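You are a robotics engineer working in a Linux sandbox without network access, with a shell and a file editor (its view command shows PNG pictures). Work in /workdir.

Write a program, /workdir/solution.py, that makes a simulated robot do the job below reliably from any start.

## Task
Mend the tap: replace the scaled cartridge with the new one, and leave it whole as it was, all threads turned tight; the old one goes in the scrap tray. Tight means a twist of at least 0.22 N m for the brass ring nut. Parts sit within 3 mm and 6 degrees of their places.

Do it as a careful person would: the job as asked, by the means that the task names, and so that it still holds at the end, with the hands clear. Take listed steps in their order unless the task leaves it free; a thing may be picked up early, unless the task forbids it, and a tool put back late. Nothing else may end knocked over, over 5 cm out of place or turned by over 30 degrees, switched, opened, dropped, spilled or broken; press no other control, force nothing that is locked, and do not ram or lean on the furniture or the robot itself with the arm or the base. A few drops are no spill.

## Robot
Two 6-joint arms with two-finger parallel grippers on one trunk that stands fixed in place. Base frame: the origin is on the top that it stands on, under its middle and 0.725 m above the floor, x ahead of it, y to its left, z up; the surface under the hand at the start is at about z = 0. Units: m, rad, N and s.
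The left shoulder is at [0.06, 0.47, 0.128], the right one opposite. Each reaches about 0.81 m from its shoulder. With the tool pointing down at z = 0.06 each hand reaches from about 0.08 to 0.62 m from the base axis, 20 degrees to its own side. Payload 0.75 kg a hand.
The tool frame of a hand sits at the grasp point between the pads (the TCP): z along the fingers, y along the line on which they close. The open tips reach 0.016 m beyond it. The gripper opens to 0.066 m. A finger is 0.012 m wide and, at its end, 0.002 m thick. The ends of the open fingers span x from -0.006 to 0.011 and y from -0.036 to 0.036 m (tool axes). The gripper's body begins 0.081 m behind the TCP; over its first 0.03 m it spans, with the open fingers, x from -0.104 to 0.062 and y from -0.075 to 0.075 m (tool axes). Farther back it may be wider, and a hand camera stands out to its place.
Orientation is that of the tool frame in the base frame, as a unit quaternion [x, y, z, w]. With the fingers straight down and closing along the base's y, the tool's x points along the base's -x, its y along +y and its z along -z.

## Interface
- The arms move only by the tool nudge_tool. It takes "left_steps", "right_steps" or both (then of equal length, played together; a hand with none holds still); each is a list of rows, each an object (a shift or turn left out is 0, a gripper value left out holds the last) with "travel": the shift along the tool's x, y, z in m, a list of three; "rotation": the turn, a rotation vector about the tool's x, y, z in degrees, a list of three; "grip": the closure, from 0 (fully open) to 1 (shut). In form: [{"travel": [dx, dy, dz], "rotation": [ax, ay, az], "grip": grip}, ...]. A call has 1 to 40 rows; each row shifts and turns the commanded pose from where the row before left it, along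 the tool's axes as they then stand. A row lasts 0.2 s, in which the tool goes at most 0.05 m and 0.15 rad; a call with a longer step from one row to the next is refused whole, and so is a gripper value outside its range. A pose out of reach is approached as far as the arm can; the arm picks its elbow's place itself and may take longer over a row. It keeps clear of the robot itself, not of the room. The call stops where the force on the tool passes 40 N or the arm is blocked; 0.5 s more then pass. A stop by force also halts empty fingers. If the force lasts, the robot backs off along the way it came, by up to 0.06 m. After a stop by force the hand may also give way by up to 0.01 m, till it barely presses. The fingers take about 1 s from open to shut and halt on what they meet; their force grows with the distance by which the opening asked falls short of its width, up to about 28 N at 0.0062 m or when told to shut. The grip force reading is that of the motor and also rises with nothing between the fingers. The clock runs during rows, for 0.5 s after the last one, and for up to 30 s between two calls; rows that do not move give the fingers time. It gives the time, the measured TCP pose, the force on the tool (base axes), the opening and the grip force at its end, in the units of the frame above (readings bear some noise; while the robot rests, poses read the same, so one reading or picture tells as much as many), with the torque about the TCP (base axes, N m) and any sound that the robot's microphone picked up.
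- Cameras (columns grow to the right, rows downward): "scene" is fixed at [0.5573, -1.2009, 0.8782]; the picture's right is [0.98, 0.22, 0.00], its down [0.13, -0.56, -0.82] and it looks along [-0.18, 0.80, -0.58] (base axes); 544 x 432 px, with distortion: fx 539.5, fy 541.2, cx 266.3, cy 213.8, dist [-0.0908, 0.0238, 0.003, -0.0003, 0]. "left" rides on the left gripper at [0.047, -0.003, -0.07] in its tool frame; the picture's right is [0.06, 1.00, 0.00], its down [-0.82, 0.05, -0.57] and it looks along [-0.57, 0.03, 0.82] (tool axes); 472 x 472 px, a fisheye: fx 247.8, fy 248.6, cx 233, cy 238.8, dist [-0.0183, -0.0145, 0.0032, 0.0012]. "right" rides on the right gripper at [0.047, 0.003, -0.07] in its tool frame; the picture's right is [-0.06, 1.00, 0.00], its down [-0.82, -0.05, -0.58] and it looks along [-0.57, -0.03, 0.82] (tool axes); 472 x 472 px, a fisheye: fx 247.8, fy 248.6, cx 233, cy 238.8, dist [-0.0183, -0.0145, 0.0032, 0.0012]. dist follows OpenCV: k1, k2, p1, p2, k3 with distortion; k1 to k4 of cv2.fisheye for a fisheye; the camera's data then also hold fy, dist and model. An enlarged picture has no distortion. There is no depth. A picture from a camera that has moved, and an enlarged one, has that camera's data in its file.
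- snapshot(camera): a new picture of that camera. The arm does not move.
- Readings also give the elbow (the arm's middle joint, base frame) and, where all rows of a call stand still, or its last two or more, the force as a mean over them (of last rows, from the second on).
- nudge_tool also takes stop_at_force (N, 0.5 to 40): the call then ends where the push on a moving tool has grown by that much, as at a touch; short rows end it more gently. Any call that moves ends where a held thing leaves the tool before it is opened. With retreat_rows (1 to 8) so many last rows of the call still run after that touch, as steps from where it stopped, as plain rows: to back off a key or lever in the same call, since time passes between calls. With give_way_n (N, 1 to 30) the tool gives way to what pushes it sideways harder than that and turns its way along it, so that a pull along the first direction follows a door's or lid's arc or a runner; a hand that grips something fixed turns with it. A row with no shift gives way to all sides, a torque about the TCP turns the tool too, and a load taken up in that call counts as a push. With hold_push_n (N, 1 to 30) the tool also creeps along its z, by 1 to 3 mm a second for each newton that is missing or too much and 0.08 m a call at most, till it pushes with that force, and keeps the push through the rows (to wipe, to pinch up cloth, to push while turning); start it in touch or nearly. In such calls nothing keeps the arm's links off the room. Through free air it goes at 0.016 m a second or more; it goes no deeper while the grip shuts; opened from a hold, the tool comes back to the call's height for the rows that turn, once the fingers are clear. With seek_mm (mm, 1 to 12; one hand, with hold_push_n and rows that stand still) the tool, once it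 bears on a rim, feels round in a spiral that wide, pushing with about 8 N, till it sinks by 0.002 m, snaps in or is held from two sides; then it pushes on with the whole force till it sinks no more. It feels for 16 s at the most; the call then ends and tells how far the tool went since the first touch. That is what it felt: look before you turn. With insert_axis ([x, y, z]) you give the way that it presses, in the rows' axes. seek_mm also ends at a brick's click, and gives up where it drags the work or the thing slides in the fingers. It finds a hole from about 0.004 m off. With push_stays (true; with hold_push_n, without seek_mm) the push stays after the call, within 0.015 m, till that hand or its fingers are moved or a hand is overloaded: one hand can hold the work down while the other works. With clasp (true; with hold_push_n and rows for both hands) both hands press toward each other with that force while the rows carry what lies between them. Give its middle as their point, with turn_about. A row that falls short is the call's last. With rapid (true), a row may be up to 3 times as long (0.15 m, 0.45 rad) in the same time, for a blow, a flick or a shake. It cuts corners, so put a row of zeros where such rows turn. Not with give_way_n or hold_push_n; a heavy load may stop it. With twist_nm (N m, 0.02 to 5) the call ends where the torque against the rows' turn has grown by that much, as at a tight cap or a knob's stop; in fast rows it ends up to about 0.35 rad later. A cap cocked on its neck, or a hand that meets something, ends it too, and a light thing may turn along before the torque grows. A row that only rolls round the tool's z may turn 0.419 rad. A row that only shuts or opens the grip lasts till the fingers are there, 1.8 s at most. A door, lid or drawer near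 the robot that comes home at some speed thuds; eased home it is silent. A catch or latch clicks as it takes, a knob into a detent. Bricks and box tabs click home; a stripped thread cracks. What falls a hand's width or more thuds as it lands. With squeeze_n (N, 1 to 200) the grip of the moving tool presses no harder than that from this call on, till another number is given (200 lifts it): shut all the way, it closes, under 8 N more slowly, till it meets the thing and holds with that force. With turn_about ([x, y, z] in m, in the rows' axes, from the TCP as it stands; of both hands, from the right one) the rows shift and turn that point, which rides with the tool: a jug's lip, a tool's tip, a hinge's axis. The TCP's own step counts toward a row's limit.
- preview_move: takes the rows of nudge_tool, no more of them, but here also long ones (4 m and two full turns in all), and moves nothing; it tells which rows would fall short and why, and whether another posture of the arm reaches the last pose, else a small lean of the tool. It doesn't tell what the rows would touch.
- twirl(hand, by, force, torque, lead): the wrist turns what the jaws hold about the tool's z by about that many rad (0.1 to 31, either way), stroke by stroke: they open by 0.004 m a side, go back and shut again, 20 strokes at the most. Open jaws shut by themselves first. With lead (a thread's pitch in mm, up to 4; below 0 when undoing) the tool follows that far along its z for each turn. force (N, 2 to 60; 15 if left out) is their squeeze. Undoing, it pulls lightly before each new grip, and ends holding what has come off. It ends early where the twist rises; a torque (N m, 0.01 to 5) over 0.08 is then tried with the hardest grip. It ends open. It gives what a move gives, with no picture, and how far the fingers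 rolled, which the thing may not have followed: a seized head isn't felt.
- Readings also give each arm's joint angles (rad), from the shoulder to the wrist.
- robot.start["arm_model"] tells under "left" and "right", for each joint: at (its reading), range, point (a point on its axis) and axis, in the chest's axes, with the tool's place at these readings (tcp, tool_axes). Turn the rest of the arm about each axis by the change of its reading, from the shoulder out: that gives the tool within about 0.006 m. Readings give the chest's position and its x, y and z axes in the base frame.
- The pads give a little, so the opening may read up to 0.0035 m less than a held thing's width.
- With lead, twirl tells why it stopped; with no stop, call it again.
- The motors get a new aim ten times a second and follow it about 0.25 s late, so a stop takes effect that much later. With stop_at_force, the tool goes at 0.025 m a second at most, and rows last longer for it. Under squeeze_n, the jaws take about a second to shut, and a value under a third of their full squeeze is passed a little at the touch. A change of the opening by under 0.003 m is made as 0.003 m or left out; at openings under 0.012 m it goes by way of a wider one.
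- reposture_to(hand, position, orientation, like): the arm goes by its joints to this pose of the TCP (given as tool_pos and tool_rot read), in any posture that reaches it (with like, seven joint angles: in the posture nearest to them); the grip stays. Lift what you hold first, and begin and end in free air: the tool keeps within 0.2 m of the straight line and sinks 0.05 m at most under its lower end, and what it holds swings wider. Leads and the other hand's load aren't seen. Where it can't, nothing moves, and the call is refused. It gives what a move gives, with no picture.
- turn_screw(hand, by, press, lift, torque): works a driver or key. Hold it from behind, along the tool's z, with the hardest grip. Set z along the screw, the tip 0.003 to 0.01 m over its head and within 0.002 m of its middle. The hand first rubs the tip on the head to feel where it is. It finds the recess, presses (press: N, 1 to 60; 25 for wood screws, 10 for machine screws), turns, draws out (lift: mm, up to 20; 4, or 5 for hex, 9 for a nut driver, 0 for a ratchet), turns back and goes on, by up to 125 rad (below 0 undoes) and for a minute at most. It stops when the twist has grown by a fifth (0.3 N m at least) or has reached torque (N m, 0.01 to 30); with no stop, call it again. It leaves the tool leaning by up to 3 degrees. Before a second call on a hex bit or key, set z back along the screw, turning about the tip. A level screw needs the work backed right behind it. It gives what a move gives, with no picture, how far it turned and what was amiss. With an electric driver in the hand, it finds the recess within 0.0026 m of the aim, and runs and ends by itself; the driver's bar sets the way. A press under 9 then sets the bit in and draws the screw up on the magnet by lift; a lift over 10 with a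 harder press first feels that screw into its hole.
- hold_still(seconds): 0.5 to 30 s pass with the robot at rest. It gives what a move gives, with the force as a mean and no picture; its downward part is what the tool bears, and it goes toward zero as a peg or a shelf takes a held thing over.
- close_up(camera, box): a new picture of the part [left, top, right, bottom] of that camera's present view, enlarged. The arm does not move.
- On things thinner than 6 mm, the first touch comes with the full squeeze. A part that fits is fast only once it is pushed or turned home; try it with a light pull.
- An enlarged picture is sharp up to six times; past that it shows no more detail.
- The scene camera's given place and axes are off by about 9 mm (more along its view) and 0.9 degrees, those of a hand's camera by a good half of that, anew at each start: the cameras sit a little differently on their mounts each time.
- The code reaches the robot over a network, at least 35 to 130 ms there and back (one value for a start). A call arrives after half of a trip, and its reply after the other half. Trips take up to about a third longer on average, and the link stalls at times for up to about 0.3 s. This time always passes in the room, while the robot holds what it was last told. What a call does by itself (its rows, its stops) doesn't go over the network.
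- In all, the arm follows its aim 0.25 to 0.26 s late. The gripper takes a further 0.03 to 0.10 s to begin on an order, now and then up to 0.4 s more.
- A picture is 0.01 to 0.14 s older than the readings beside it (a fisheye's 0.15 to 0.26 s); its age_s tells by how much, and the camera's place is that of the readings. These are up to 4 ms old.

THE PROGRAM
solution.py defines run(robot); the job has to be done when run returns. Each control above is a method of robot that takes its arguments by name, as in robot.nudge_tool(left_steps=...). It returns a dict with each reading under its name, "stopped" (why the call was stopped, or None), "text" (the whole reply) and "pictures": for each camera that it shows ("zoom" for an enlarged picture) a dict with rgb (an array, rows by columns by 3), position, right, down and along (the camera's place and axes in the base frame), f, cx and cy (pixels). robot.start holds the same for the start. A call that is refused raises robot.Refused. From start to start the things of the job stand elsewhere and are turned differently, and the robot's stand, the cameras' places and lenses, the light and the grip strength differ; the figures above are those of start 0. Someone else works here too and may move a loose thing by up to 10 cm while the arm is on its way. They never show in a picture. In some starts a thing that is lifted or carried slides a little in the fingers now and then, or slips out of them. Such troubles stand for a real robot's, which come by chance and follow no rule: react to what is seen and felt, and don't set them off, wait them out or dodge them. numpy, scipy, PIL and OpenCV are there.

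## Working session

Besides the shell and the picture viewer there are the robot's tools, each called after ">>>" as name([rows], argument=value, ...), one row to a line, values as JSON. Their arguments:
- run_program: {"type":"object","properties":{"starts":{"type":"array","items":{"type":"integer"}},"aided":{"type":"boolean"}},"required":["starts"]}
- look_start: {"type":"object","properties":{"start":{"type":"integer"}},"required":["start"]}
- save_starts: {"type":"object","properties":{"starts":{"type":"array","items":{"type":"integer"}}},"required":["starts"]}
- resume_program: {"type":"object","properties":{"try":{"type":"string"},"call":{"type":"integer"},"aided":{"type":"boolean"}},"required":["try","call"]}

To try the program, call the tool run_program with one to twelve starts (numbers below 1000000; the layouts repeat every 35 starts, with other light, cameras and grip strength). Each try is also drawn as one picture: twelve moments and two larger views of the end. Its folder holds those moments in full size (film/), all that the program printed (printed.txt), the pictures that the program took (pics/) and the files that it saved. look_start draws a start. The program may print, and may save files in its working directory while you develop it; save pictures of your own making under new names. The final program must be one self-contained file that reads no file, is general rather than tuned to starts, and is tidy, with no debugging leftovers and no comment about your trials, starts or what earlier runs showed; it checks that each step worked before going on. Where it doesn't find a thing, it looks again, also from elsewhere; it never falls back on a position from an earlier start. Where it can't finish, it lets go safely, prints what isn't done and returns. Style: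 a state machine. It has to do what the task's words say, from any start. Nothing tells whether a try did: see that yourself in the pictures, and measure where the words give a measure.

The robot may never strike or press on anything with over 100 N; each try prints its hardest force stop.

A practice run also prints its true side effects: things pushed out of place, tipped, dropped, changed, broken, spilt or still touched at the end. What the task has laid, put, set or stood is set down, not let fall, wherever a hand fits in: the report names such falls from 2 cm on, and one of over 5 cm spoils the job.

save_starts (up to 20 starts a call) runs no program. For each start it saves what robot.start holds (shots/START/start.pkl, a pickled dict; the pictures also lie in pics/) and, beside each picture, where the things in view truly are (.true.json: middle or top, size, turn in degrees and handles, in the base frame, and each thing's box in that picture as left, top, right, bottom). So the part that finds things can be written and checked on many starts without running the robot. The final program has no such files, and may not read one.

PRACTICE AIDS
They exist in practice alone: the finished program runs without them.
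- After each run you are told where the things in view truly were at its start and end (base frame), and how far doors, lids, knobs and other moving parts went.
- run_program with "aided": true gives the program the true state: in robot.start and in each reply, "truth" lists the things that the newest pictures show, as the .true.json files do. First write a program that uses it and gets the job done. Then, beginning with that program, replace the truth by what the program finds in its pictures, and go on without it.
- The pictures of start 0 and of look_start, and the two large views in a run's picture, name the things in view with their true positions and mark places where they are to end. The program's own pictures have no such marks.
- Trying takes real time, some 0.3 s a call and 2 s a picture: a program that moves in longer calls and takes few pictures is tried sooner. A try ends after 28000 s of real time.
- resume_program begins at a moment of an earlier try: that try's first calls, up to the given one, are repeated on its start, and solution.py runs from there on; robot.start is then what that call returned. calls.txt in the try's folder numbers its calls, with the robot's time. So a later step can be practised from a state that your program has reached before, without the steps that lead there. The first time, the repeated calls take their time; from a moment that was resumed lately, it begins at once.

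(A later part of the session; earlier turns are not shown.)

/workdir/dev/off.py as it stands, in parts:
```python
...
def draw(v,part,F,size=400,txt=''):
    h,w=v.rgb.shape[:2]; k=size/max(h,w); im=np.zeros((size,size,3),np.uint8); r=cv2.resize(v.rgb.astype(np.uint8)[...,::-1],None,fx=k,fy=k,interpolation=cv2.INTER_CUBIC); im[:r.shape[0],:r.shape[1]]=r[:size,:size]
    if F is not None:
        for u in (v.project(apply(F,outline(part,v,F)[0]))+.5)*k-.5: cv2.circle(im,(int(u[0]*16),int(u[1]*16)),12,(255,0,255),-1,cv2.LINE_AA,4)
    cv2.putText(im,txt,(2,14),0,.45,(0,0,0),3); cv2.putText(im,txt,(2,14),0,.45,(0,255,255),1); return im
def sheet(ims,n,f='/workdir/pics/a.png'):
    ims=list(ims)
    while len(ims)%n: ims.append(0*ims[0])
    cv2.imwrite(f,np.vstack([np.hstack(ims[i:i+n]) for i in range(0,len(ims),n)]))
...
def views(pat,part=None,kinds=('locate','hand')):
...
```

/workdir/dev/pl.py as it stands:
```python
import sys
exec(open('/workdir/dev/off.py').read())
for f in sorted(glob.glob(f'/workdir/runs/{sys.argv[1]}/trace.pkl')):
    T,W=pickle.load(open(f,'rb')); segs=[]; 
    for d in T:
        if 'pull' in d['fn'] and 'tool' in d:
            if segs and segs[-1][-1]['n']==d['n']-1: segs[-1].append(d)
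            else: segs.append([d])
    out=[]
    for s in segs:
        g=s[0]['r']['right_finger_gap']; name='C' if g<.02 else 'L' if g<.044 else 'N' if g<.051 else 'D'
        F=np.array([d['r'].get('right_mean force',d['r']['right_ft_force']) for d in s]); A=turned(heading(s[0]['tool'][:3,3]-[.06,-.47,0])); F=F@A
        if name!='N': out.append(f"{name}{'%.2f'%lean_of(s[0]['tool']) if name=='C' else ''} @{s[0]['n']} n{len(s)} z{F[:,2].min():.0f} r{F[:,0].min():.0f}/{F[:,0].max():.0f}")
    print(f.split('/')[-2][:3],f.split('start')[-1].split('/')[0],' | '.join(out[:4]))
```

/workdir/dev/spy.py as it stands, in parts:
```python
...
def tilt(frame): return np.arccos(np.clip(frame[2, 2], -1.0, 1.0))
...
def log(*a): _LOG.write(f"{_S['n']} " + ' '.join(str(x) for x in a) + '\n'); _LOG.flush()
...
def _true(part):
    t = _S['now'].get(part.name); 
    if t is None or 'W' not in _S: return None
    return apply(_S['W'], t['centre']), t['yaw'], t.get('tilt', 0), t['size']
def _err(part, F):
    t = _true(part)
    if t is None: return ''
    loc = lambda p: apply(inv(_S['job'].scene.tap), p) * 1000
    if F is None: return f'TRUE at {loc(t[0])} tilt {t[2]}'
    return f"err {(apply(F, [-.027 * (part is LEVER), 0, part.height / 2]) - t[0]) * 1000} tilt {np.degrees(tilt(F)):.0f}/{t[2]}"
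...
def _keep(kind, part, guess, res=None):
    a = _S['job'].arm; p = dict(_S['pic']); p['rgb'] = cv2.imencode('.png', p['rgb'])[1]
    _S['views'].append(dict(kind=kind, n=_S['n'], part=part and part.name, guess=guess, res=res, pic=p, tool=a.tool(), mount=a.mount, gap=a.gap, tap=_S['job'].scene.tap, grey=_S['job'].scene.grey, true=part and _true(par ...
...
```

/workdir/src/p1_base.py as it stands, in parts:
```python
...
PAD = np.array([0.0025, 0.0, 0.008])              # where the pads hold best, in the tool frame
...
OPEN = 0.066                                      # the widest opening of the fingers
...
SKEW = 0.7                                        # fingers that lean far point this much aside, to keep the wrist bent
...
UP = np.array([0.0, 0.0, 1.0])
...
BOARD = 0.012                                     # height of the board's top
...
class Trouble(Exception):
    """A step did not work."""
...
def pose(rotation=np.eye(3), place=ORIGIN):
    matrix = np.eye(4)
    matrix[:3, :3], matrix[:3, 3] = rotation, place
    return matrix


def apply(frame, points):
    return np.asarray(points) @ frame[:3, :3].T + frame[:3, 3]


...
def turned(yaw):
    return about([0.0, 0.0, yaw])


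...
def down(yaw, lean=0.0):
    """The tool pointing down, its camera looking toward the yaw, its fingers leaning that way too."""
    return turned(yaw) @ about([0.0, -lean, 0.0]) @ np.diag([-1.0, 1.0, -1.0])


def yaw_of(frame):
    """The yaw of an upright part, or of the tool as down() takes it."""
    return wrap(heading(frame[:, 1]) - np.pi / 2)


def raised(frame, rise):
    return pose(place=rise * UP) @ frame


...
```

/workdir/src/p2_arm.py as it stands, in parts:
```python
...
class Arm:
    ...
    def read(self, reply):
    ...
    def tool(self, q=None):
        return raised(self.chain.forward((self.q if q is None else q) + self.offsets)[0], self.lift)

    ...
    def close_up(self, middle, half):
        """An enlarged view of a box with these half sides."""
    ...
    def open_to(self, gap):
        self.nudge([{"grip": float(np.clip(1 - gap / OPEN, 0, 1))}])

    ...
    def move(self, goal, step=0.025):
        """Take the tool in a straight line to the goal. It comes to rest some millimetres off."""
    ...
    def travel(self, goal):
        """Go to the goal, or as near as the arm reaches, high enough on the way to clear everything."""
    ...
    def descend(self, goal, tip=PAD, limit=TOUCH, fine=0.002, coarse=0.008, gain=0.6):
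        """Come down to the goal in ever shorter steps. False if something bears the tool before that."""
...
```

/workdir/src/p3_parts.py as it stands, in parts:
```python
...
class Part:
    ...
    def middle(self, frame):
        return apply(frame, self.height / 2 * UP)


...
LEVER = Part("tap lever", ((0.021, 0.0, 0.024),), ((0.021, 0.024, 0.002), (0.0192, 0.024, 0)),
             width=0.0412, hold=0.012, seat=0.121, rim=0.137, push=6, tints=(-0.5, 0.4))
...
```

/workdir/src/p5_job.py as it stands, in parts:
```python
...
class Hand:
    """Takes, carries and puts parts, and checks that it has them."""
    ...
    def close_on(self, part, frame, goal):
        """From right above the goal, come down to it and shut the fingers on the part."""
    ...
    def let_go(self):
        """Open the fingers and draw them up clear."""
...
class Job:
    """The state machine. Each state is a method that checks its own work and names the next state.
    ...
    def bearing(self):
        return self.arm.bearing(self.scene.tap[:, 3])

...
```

```bash
cd /workdir; tools/lc 030 5 | head -30; echo; tools/lc 030 28 420 | head -30; python dev/pl.py '030*'
```

```text
26 calib [320.2 -78.5] -124.9 lift 0.3 [0.3 0.1 -3.5 -0. -1.6] [-2.6 -1.5 1.] 
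29 tray [-189.9 144.4] [2.3 -2.1] 
30 locate NEW [-75.4 181.7 11.8] 0.69 err [0.1 -1.2 -0.7] tilt 0/0 
70 pull LEVER True fz -8.8 side 11 
72 hand LEVER [2.5 0.4 20.7] d [-0. 0.4 1.] [0. 0. 0.2] 0.88 0.0412 err [0.8 -0.2 -0.7] tilt 0/0 
73 STOP stopped in row 11: the held thing left the tool 
73 HEARD thud fz 0.0 
73 TROUBLE stopped in row 11: the held thing left the tool gap 0.0 
(54x) 173 locate LEVER None 0 TRUE at [182.1 -51.7 24.] tilt 180 
173 TROUBLE the LEVER was not found gap 0.0661 
(44x) 261 locate LEVER None 0 TRUE at [181.9 -51.9 24.] tilt 180 
261 TROUBLE the LEVER was not found gap 0.0661 
(41x) 347 locate LEVER None 0 TRUE at [182. -51.7 24.] tilt 180 
347 TROUBLE the LEVER was not found gap 0.0661 
(44x) 435 locate LEVER None 0 TRUE at [182.3 -51.7 24.] tilt 180 
435 TROUBLE the LEVER was not found gap 0.0661 
(45x) 524 locate LEVER None 0 TRUE at [182.2 -52. 24.] tilt 180 
524 TROUBLE the LEVER was not found gap 0.0661 
530 end cpu 24 drag [2. 2.3 3.] 

442 touch tip [0.1 0.1 73.1] fz 18.97 
451 locate NEW [-0.1 -1. 74.3] 0.83 err [-0.3 -1.1 -0.2] tilt 0/2 
455 locate NUT [1.9 -146.8 12.3] 0.71 err [0.3 -0.7 0.3] tilt 0/180 
473 hand NUT [0.4 -0. 25.9] d [-2.4 -0. 7.5] [-0. -13.9 -0.] 0.64 0.0473 err [0.8 -1. -7.7] tilt 12/178 
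477 hand NUT [-0. -0.1 26.1] d [-0.4 -0.1 0.3] [-0. -0.8 -0.] 0.73 0.0473 err [-0.3 -1.4 -8.7] tilt 1/167 
480 hand NUT [-1.6 0. 32.2] d [-1.6 0.1 6.1] [-0. 0.8 -0.] 0.7 0.047 err [-0.3 -0.8 -8.3] tilt 0/163 
497 touch tip [42.3 -186.5 6.5] fz 7.7 
503 locate NUT [42.1 -186.7 12.1] 0.74 err [0.3 -0.8 0.1] tilt 0/180 
503 TROUBLE the NUT lay badly in the fingers gap 0.0659 
514 locate NUT [42.5 -186.7 12.3] 0.66 err [0.6 -0.6 0.3] tilt 0/180 
530 STOP stopped in row 7: the held thing left the tool 
530 TROUBLE stopped in row 7: the held thing left the tool gap 0.0 
(1x) 540 locate NUT None 0.0 TRUE at [35.5 -188.6 19.] tilt 180 
541 locate NUT [36.4 -189.7 12.2] 0.75 err [0.9 -1.1 0.2] tilt 0/180 
544 locate NUT [36.2 -190.4 12.3] 0.69 err [0.7 -1.7 0.3] tilt 0/180 
562 hand NUT [0.1 -0. 27.2] d [-2.6 -0. 7.5] [-0.1 -12.8 -0.] 0.7 0.0473 err [0.6 -0.5 -7.5] tilt 11/178 
566 hand NUT [-0.1 0.3 27.8] d [-0.2 0.4 0.6] [0. -1.4 0.] 0.77 0.0473 err [-0.9 -0.8 -8.9] tilt 1/167 
569 hand NUT [-0.2 -0.1 27.2] d [-0.1 -0.4 -0.6] [-0. -0.4 -0.] 0.73 0.0473 err [-0.6 -1.1 -7.4] tilt 1/167 
586 touch tip [42.8 -186.3 10.4] fz 7.76 
593 locate NUT [41.4 -187.2 12.1] 0.76 err [0.8 -1.3 0.1] tilt 0/180 
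593 TROUBLE the NUT lay badly in the fingers gap 0.0659 
604 locate NUT [42. -187. 12.3] 0.66 err [1.1 -1. 0.3] tilt 0/180 
621 hand NUT [-0.2 0.2 25.7] d [-2.4 0.2 7.5] [-0. -14.7 -0.] 0.64 0.0473 err [0.9 -0.5 -7.6] tilt 13/178 
625 hand NUT [-0.1 0.2 26.1] d [0.1 0. 0.3] [-0. -0.3 -0.] 0.69 0.0473 err [-1. -1.1 -9.2] tilt 1/166 
628 hand NUT [-0.3 -0.1 26.1] d [-0.2 -0.3 0.] [-0. -0.1 -0.] 0.7 0.0473 err [0. -1.2 -8.] tilt 1/165 
645 touch tip [42.4 -186.3 8.5] fz 7.98 
651 locate NUT [41.5 -187. 12.1] 0.75 err [0.7 -1. 0.1] tilt 0/180 
651 TROUBLE the NUT lay badly in the fingers gap 0.0659 
662 locate NUT [41.5 -186.9 12.3] 0.7 err [0.9 -1. 0.3] tilt 0/180 
680 hand NUT [0.4 -0.3 26.3] d [-2.2 -0.3 7.2] [-0. -12.7 -0.] 0.68 0.0473 err [1. -1.1 -7.9] tilt 11/178 
030 12 L @57 n7 z-20 r-10/10 | D @111 n14 z-14 r-7/9 | C0.29 @284 n19 z-13 r-6/1
030 21 L @62 n11 z-16 r-10/1 | D @121 n13 z-7 r-8/4 | C0.44 @291 n22 z-17 r-6/5
030 27 L @59 n13 z-22 r-9/2 | D @117 n13 z-13 r-5/1 | C0.60 @290 n22 z-18 r-2/4
030 28 L @57 n11 z-21 r-10/9 | D @116 n10 z-5 r-5/8 | C0.45 @279 n34 z-26 r-2/17
030 5 L @59 n12 z-8 r-11/9
030 8 L @59 n12 z-7 r-7/4 | D @116 n12 z-19 r-9/-0 | C0.30 @287 n20 z-17 r-6/2
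```

```bash
cd /workdir && tools/lc 030 28 140 330 | head -30; tools/lc 030 28 680 | head; tools/tr 030 28 278 314 2; tools/tr 030 5 68 74;  tools/vw 030 28:455,473,480 5:72
```

```text
146 touch tip [-138.5 -92. 12.] fz 12.07 
153 locate DOME [-138.4 -92.4 12.] 0.82 err [0.4 -0.9 -0.5] tilt 0/0 
236 pull NUT True fz -4.6 side 12 
238 hand NUT [0.5 -0.1 20.2] d [-0. -0.1 0.4] [0.1 -0.5 0.] 0.81 0.0478 err [0.4 -0.1 0.3] tilt 0/0 
239 STOP stopped in row 15: the held thing left the tool 
239 TROUBLE stopped in row 15: the held thing left the tool gap 0.0 
(4x) 251 locate NUT None 0.16 TRUE at [0.2 -147.1 19.] tilt 180 
254 locate NUT [1. -147.3 12.] 0.65 err [0.8 -0.1 -0.] tilt 0/180 
256 tray [-128.2 200.6] [1.2 -3.7] 
256 in_tray False 
312 pull OLD True fz -25.6 side 18 
314 hand OLD [32.7 0.1 56.9] d [5.5 0.1 -1.2] [0.2 4. -0.1] 0.64 0.0108 err [-1. -1. 1.3] tilt 4/1 
317 hand OLD [32.9 0.3 57.5] d [0.2 0.2 0.6] [0.1 0.6 -0.] 0.62 0.0108 err [-2. -0.5 -0.7] tilt 0/2 
680 hand NUT [0.4 -0.3 26.3] d [-2.2 -0.3 7.2] [-0. -12.7 -0.] 0.68 0.0473 err [1. -1.1 -7.9] tilt 11/178 
684 hand NUT [-0.1 -0.1 26.5] d [-0.5 0.2 0.2] [0. -1.4 0.] 0.74 0.0473 err [-0.3 -1.5 -8.3] tilt 2/168 
687 hand NUT [-0.3 -0. 26.6] d [-0.2 0.1 0.] [-0. -0.9 -0.] 0.72 0.0473 err [-0.8 -1.5 -7.4] tilt 1/166 
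705 touch tip [40.9 -187. 7.2] fz 11.08 
712 locate NUT [40.9 -187.2 12.1] 0.75 err [0.3 -1.3 0.1] tilt 0/180 
712 TROUBLE the NUT lay badly in the fingers gap 0.0659 
723 locate NUT [40.7 -187.3 12.2] 0.68 err [0.2 -1.3 0.2] tilt 0/180 
741 hand NUT [-0.8 0. 25.7] d [-3.1 0. 7.7] [-0. -14.7 -0.] 0.66 0.0473 err [1.3 -1. -7.7] tilt 13/178 
745 hand NUT [-0.8 0.2 25.6] d [-0. 0.2 -0.1] [0. -0.2 0.] 0.78 0.0473 err [-0.9 -1.3 -8.5] tilt 1/166 
746 TROUBLE a pose is out of reach gap 0.0473 
278 close_/open_t 2.6 -0.1 130.9 F 1 0 3 tz5 r2 g10.8
280 pull/steer 2.5 0.1 131.3 F -0 -0 -5 tz5 r2 g10.8
282 pull/steer 1.6 0.1 131.6 F -2 -1 -10 tz1 r2 g10.8
284 pull/steer 0.7 0.3 132.1 F -1 -1 -14 tz1 r2 g10.8
286 pull/steer 0.9 0.4 133.3 F 5 -1 -13 tz1 r2 g10.8
288 pull/steer 0.6 0.2 135.1 F 7 -0 -15 tz-4 r2 g10.8
290 pull/steer 0.0 0.1 137.0 F 7 -1 -17 tz1 r2 g10.8
292 pull/steer -0.1 -0.1 139.7 F 6 -1 -16 tz-1 r1 g10.8
294 pull/steer 3.9 -0.4 141.1 F 4 -0 -11 tz-1 r2 g10.8
296 pull/steer 3.3 -0.2 141.3 F 8 -1 -19 tz-1 r2 g10.8
298 pull/steer 3.3 -0.2 141.5 F 7 -1 -19 tz1 r2 g10.8
300 pull/steer 3.3 0.0 143.4 F 9 -1 -20 tz1 r2 g10.8
302 pull/steer 3.5 0.2 144.5 F 9 -1 -24 tz2 r2 g10.8
304 pull/steer 3.5 -0.1 146.4 F 9 -0 -24 tz2 r2 g10.8
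306 pull/steer 4.0 0.3 149.2 F 11 -1 -25 tz0 r2 g10.8
308 pull/steer 4.2 0.4 152.7 F 12 -1 -25 tz1 r2 g10.8
310 pull/steer 4.5 0.5 155.0 F 15 -1 -26 tz8 r2 g10.8
312 pull/steer 11.7 3.8 215.1 F 5 -1 -9 tz10 r2 g10.8
314 close_up
68 pull/steer 1.2 -3.8 151.2 F 9 -0 -2 tz6 r93 g41.2
69 pull/steer -1.0 -3.0 152.8 F 1 -0 -5 tz-8 r93 g41.2
70 pull/steer -0.6 -2.9 155.9 F -1 -0 -5 tz-3 r93 g41.2
71 draw_o/move -0.6 -3.6 195.0 F 1 0 -5 tz-6 r93 g41.2
72 close_up
73 travel/move -115.9 -6.9 204.2 F 0 -0 0 tz9 r25 g0.0
74 let_go/open_t -115.9 -7.1 204.2 F -0 -0 -1 tz4 r25 g30.0
```

View /workdir/pics/a.png

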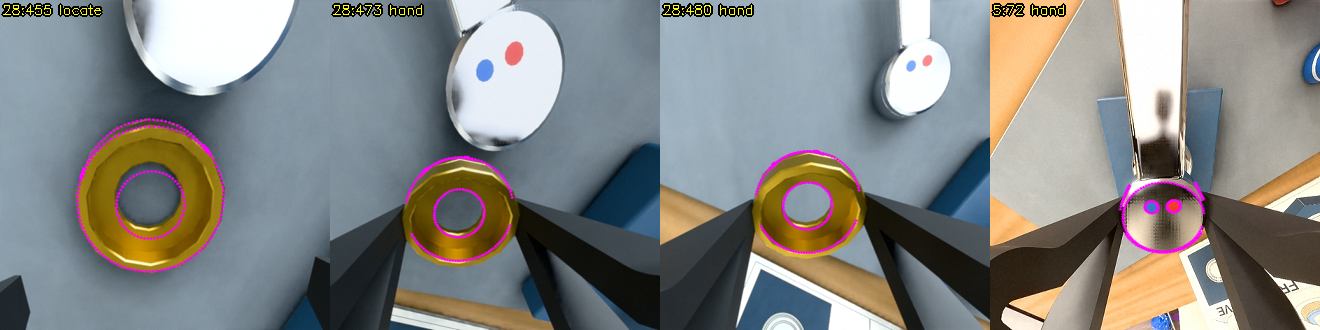

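```bash
cd /workdir; rm -rf src_030; cp -r src src_030; cat > dev/t4.py <<'E'
exec(open('/workdir/dev/off.py').read())
ims=[]
for d in views('030_start5',LEVER,('locate',)):
    t=d['true']
    if t is None: continue
    e=norm((d['G'][:3,3]-t[0])[:2])
    if e<.06: print(d['id'],round(e*1000),t[1:]); ims.append(draw(d['v'],None,None,330,d['id']))
sheet(ims[:8],4)
E
python dev/t4.py | head -12
```

```text
030/5:83 17 (-159.0, 180, [0.042, 0.096, 0.024])
030/5:87 29 (-159.0, 180, [0.042, 0.096, 0.024])
030/5:91 21 (-159.0, 180, [0.042, 0.096, 0.024])
030/5:108 35 (-159.0, 180, [0.042, 0.096, 0.024])
030/5:111 34 (-159.0, 180, [0.042, 0.096, 0.024])
030/5:115 28 (-159.0, 180, [0.042, 0.096, 0.024])
030/5:125 28 (-159.0, 180, [0.042, 0.096, 0.024])
030/5:127 10 (-159.0, 180, [0.042, 0.096, 0.024])
030/5:140 49 (-159.0, 180, [0.042, 0.096, 0.024])
030/5:148 25 (-159.0, 180, [0.042, 0.096, 0.024])
030/5:151 13 (-159.0, 180, [0.042, 0.096, 0.024])
030/5:154 28 (-159.0, 180, [0.042, 0.096, 0.024])
```

View /workdir/pics/a.png

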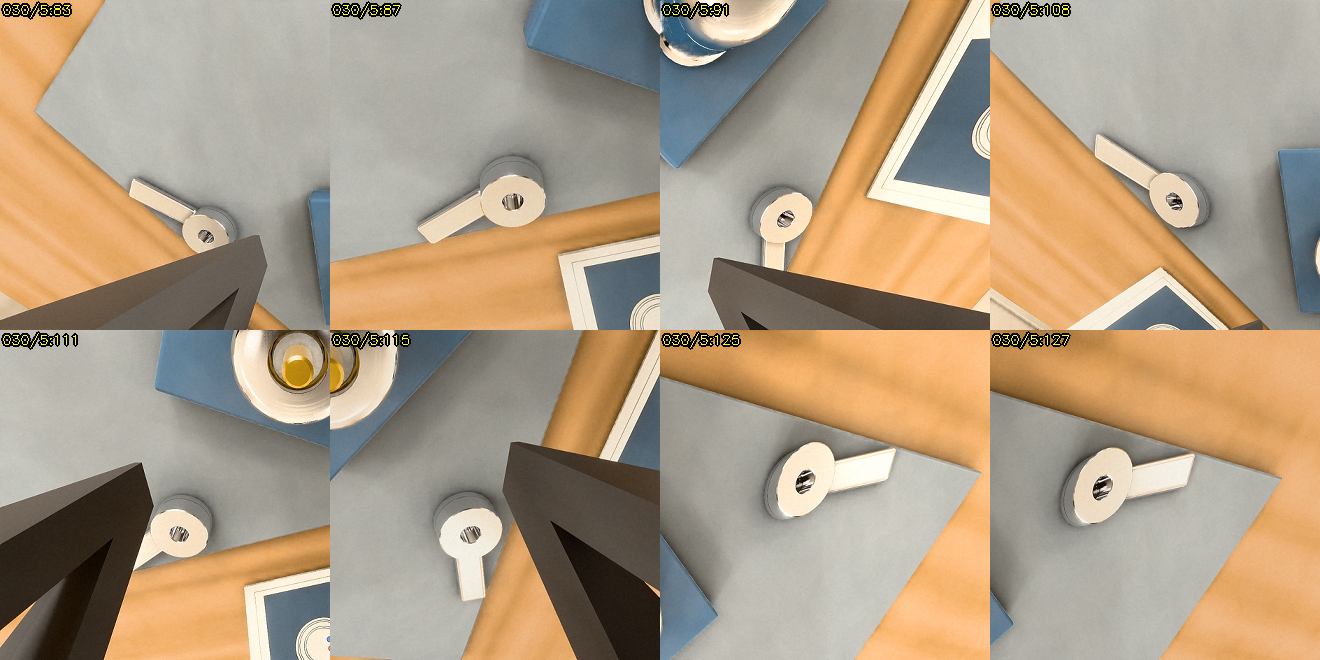

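```bash
cd /workdir && cat > dev/x1.py <<'E'
# experiment: quarter turns of lever, dome, nut
def _shots(job,part,frame,tag):
    a=job.arm
    for roll in (0.,1.6):
        m=part.middle(frame); a.travel(pose(down(a.bearing(m)-roll),[*m[:2],.22]))
        a.close_up(m,[.07,.07,.02]); _keep('shot',part,frame,None)
    log('POSE',tag,part.name,_err(part,frame),_true(part) and (_true(part)[0]-part.middle(frame))*1000)
def _quarter(job,part,frame,yaw,l0,l1,tag):
    a,h,s=job.arm,job.hand,job.scene
    hold=part.hold if frame[2,2]>-.5 else part.height-part.hold
    goal=pose(down(yaw,l0),apply(frame,hold*UP))@pose(place=-PAD)
    a.open_to(OPEN); a.travel(raised(goal,.06)); a.close_up(part.middle(frame),[.06,.06,.02]); _keep('near',part,frame,None)
    h.close_on(part,frame,goal); a.move(raised(a.tool(),.05),.008)
    R=down(yaw,l1)@down(yaw,l0).T@frame[:3,:3]; m=part.middle(frame); m[2]=BOARD+(part.radius if abs(R[2,2])<.5 else part.height/2)
    f2=pose(R,m-R[:,2]*part.height/2); goal=f2@inv(a.grasp)
    a.travel(raised(goal,.05)); a.descend(raised(goal,-.02),PAD,coarse=.005)
    f3=a.tool()@a.grasp; log('down',(f3-f2)[:3,3]*1000,np.degrees(tilt(f3)),a.gap); h.let_go()
    f2[:2,3]=f3[:2,3]; _shots(job,part,f2,tag); t=_true(part)
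    if t is not None and abs(t[2]-np.degrees(tilt(f2)))>20: raise Trouble('fell')
    return f2
def _test(job,part):
    s,a=job.scene,job.arm
    try:
        f=s.loose[part]; yaw=yaw_of(f) if part is LEVER else _S['pyaw']
        for k,(l0,l1) in enumerate([(.9,-.67),(.9,-.67),(-.67,.9),(-.67,.9)]): f=_quarter(job,part,f,yaw,l0,l1,k)
    except Trouble: job.hand.let_go()
def _resting(self,place):
    _S['pyaw']=yaw=self.arm.bearing(place)+SKEW
    return pose(turned(yaw),place)@pose(turned(-yaw_of(inv(self.arm.grasp))))
Hand.resting=_resting
_park=Hand.park
def _pk(self):
    part=self.arm.part; _park(self)
    if part: _test(_S['job'],part)
Hand.park=_pk
Job.scrap_old_cartridge=lambda self: None
E
tools/mk dev/x1.py
```

```text
(no output)
```

>>> run_program(starts=[0,9,28], aided=true)

```text
start 0: the program ran to its end; ended at 916 s after 547 calls; force stops 0; side effects: none; picture: runs/031_start0/film.png
truly, at the start (base frame, m): mixer tap body middle [0.397, -0.315, 0.06], turned -90.0 degrees; new cartridge middle [0.294, -0.113, 0.044], turned 10.0 degrees; chrome dome middle [0.429, -0.316, 0.109], turned -90.0 degrees; tap lever middle [0.402, -0.315, 0.133], turned -90.0 degrees; scrap tray top [0.122, -0.102, 0.016], turned -46.0 degrees; utility room door lever middle [0.416, 0.479, 0.296], turned to -0.0 degrees (shut 0.0, open 40.0); plumbing board middle [0.331, -0.248, 0.006], turned -46.0 degrees; utility room door middle [0.613, 0.69, 0.274], turned to 88.0 degrees (shut 0.0, open 100.0); scrap tray middle [0.122, -0.102, 0.025], turned -46.0 degrees; tap leaflet middle [0.541, -0.052, 0.133], turned -45.0 degrees
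truly, at the end (base frame, m): mixer tap body middle [0.397, -0.316, 0.06], turned -90.0 degrees; new cartridge middle [0.294, -0.113, 0.044], turned 10.0 degrees; brass ring nut middle [0.23, -0.276, 0.019], turned -43.0 degrees; chrome dome middle [0.519, -0.456, 0.024], turned -71.0 degrees; tap lever middle [0.467, -0.535, 0.028], turned 128.0 degrees; scaled cartridge middle [0.428, -0.316, 0.106], turned -90.0 degrees; scrap tray top [0.122, -0.102, 0.016], turned -46.0 degrees; utility room door lever middle [0.416, 0.479, 0.296], turned to -0.0 degrees (shut 0.0, open 40.0); plumbing board middle [0.331, -0.248, 0.006], turned -46.0 degrees; scrap tray middle [0.122, -0.102, 0.025], turned -46.0 degrees; utility room door middle [0.613, 0.69, 0.274], turned to 88.0 degrees (shut 0.0, open 100.0); tap leaflet middle [0.541, -0.052, 0.133], turned -45.0 degrees
truly, parts that move: utility room door lever turns from 0 (shut) to 40 (open) degrees: -0 at the start, -0 to -0 on the way, -0 at the end; utility room door turns from 0 (shut) to 100 (open) degrees: 88 at the start, 88 to 88 on the way, 88 at the end
The tap is mended, and the scaled cartridge is in the scrap tray.

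start 9: the program ran to its end; ended at 1126 s after 642 calls; force stops 0; side effects: none; picture: runs/031_start9/film.png
truly, at the start (base frame, m): mixer tap body middle [0.253, -0.25, 0.06], turned -103.0 degrees; new cartridge middle [0.297, -0.114, 0.044], turned -52.0 degrees; chrome dome middle [0.284, -0.257, 0.109], turned -103.0 degrees; tap lever middle [0.258, -0.251, 0.133], turned -103.0 degrees; scrap tray top [0.261, 0.066, 0.016], turned -88.0 degrees; plumbing board middle [0.32, -0.182, 0.006], turned -88.0 degrees; tap leaflet middle [0.595, -0.15, 0.133], turned -90.0 degrees
truly, at the end (base frame, m): mixer tap body middle [0.253, -0.25, 0.06], turned -103.0 degrees; new cartridge middle [0.297, -0.114, 0.044], turned -52.0 degrees; brass ring nut middle [0.362, -0.463, 0.019], turned -127.0 degrees; chrome dome middle [0.425, -0.338, 0.024], turned 9.0 degrees; tap lever middle [0.226, -0.369, 0.029], turned 138.0 degrees; scaled cartridge middle [0.284, -0.257, 0.106], turned -103.0 degrees; scrap tray top [0.261, 0.066, 0.016], turned -88.0 degrees; plumbing board middle [0.32, -0.182, 0.006], turned -88.0 degrees; tap leaflet middle [0.595, -0.15, 0.133], turned -90.0 degrees
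The tap is mended, and the scaled cartridge is in the scrap tray.

start 28: the program ran to its end; ended at 1105 s after 645 calls; force stops 0; side effects: none; picture: runs/031_start28/film.png
truly, at the start (base frame, m): mixer tap body middle [0.324, -0.064, 0.06], turned -87.0 degrees; new cartridge middle [0.369, 0.103, 0.044], turned -36.0 degrees; chrome dome middle [0.356, -0.063, 0.109], turned -87.0 degrees; tap lever middle [0.329, -0.064, 0.133], turned -87.0 degrees; scrap tray top [0.216, 0.134, 0.016], turned -68.0 degrees; plumbing board middle [0.294, -0.075, 0.006], turned -84.0 degrees; scrap tray middle [0.216, 0.134, 0.025], turned -68.0 degrees; tap leaflet middle [0.595, -0.043, 0.133], turned -91.0 degrees
truly, at the end (base frame, m): mixer tap body middle [0.324, -0.064, 0.06], turned -87.0 degrees; new cartridge middle [0.369, 0.103, 0.044], turned -36.0 degrees; brass ring nut middle [0.417, -0.227, 0.019], turned 58.0 degrees; chrome dome middle [0.225, -0.166, 0.024], turned -34.0 degrees; tap lever middle [0.32, -0.159, 0.042], turned -8.0 degrees; scaled cartridge middle [0.356, -0.063, 0.106], turned -87.0 degrees; scrap tray top [0.216, 0.134, 0.016], turned -68.0 degrees; plumbing board middle [0.294, -0.075, 0.006], turned -84.0 degrees; tap leaflet middle [0.595, -0.043, 0.133], turned -91.0 degrees; scrap tray middle [0.216, 0.134, 0.025], turned -68.0 degrees
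The tap is mended, and the scaled cartridge is in the scrap tray.
```

```bash
cd /workdir && for s in 0 9 28; do echo == $s; tools/lc 031 $s | grep -E "POSE|TROUBLE|STOP|down"; done
```

```text
== 0
139 down [-0.1 -0.3 -0.9] 90.01475911215275 0.0413 
150 POSE 0 LEVER err [-37.8 54.1 31.] tilt 90/90 [37.8 -54.1 -4.] 
171 TROUBLE the fingers met something over the LEVER gap 0.0646 
254 TROUBLE the fingers met something over the DOME gap 0.0655 
405 down [1. -0.4 -1.2] 89.72346332512654 0.048 
414 POSE 0 NUT err [5.6 -2.9 -0.5] tilt 90/90 [-5.6 2.9 0.5] 
449 down [0.5 0.2 6.4] 179.863741661604 0.0474 
459 POSE 1 NUT err [-0.9 -1.6 0.] tilt 180/180 [0.9 1.6 0.] 
495 down [1.3 1.6 -0.5] 88.86039629019433 0.0472 
504 POSE 2 NUT err [3.4 2.9 -0.5] tilt 90/90 [-3.4 -2.9 0.5] 
538 down [-0.5 1.4 4.] 1.0041483185385334 0.0474 
547 POSE 3 NUT err [1. 3.3 0.] tilt 0/0 [-1. -3.3 -0.] 
== 9
128 down [-0. -0.3 -1.1] 89.65232408341794 0.0413 
138 POSE 0 LEVER err [-0.3 -0.1 -0.] tilt 90/90 [0.3 0.1 27.] 
176 down [-0.1 0.3 -0.9] 179.70327028095645 0.0415 
186 POSE 1 LEVER err [0.9 -0.3 0.] tilt 180/180 [15.7 21.6 0.] 
221 down [-0.2 2. 0.1] 89.32525491959727 0.0413 
230 POSE 2 LEVER err [52.8 -45.3 31.] tilt 90/90 [-52.8 45.3 -4.] 
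246 TROUBLE the fingers met something over the LEVER gap 0.0653 
345 down [0.4 -0. -1.7] 89.85731692044646 0.0545 
356 POSE 0 DOME err [-25.3 -28.9 16.] tilt 90/180 [25.3 28.9 -16.] 
356 TROUBLE fell gap 0.066 
500 down [-0. -1. -1.1] 89.90887605864128 0.0488 
511 POSE 0 NUT err [-0.7 2.5 -0.5] tilt 90/90 [0.7 -2.5 0.5] 
546 down [-0.4 -0.2 6.1] 179.81587759946348 0.0478 
557 POSE 1 NUT err [-0.2 0.3 0.] tilt 180/180 [0.2 -0.3 0.] 
591 down [0.4 1.1 -0.8] 88.68734697939647 0.0473 
600 POSE 2 NUT err [5.2 1.3 -0.5] tilt 90/90 [-5.2 -1.3 0.5] 
633 down [1.8 0.7 4.1] 1.043653707662891 0.048 
642 POSE 3 NUT err [2. -0.9 0.] tilt 0/0 [-2. 0.9 0.] 
== 28
117 down [0.8 7. 66.7] 87.41143912911804 0.041 
134 POSE 0 LEVER err [-6.3 -51.3 18.] tilt 90/154 [6.3 51.3 9.] 
134 TROUBLE fell gap 0.0659 
233 down [1.2 -0.2 -1.6] 89.87597120958304 0.0537 
244 POSE 0 DOME err [3. 0.5 0.] tilt 90/90 [-3. -0.5 0.] 
280 down [0.8 0. 0.] 179.67505240301193 0.0532 
292 POSE 1 DOME err [-0.2 0.4 -0.5] tilt 180/180 [0.2 -0.4 0.5] 
328 down [0.7 0.8 -0.5] 89.07978784621797 0.0532 
337 POSE 2 DOME err [1.4 3.3 0.] tilt 90/90 [-1.4 -3.3 0.] 
371 down [-0.2 -0.1 2.6] 0.17965338418951385 0.0532 
380 POSE 3 DOME err [2.3 0.2 -0.5] tilt 0/0 [-2.3 -0.2 0.5] 
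527 down [0.9 0.3 -0.7] 89.99322259270419 0.0475 
537 POSE 0 NUT err [3.3 -1.4 -0.5] tilt 90/90 [-3.3 1.4 0.5] 
570 down [1.4 0.9 6.7] 179.711646923598 0.0478 
581 POSE 1 NUT err [0.7 -0.6 0.] tilt 180/180 [-0.7 0.6 0.] 
614 down [1.5 -0.5 1.6] 89.23391658292906 0.047 
623 POSE 2 NUT err [2.2 -1.1 -0.5] tilt 90/90 [-2.2 1.1 0.5] 
642 STOP stopped in row 5: the held thing left the tool 
642 TROUBLE stopped in row 5: the held thing left the tool gap 0.0 
```

```bash
cd /workdir; cat > dev/t4.py <<'E'
exec(open('/workdir/dev/off.py').read())
ims=[]
for d in views('031*',None,('shot',)):
    t=d['true']
    if t is None: continue
    i=d['id']
    if d['part']=='brass ring nut' and not i.startswith('031/0:4'): continue
    if t[2] in (0,154): continue
    ims.append(draw(d['v'],None,None,300,i+' %d'%t[2]))
print(len(ims)); sheet(ims[:20],5)
E
python dev/t4.py | head -12
```

```text
20
```

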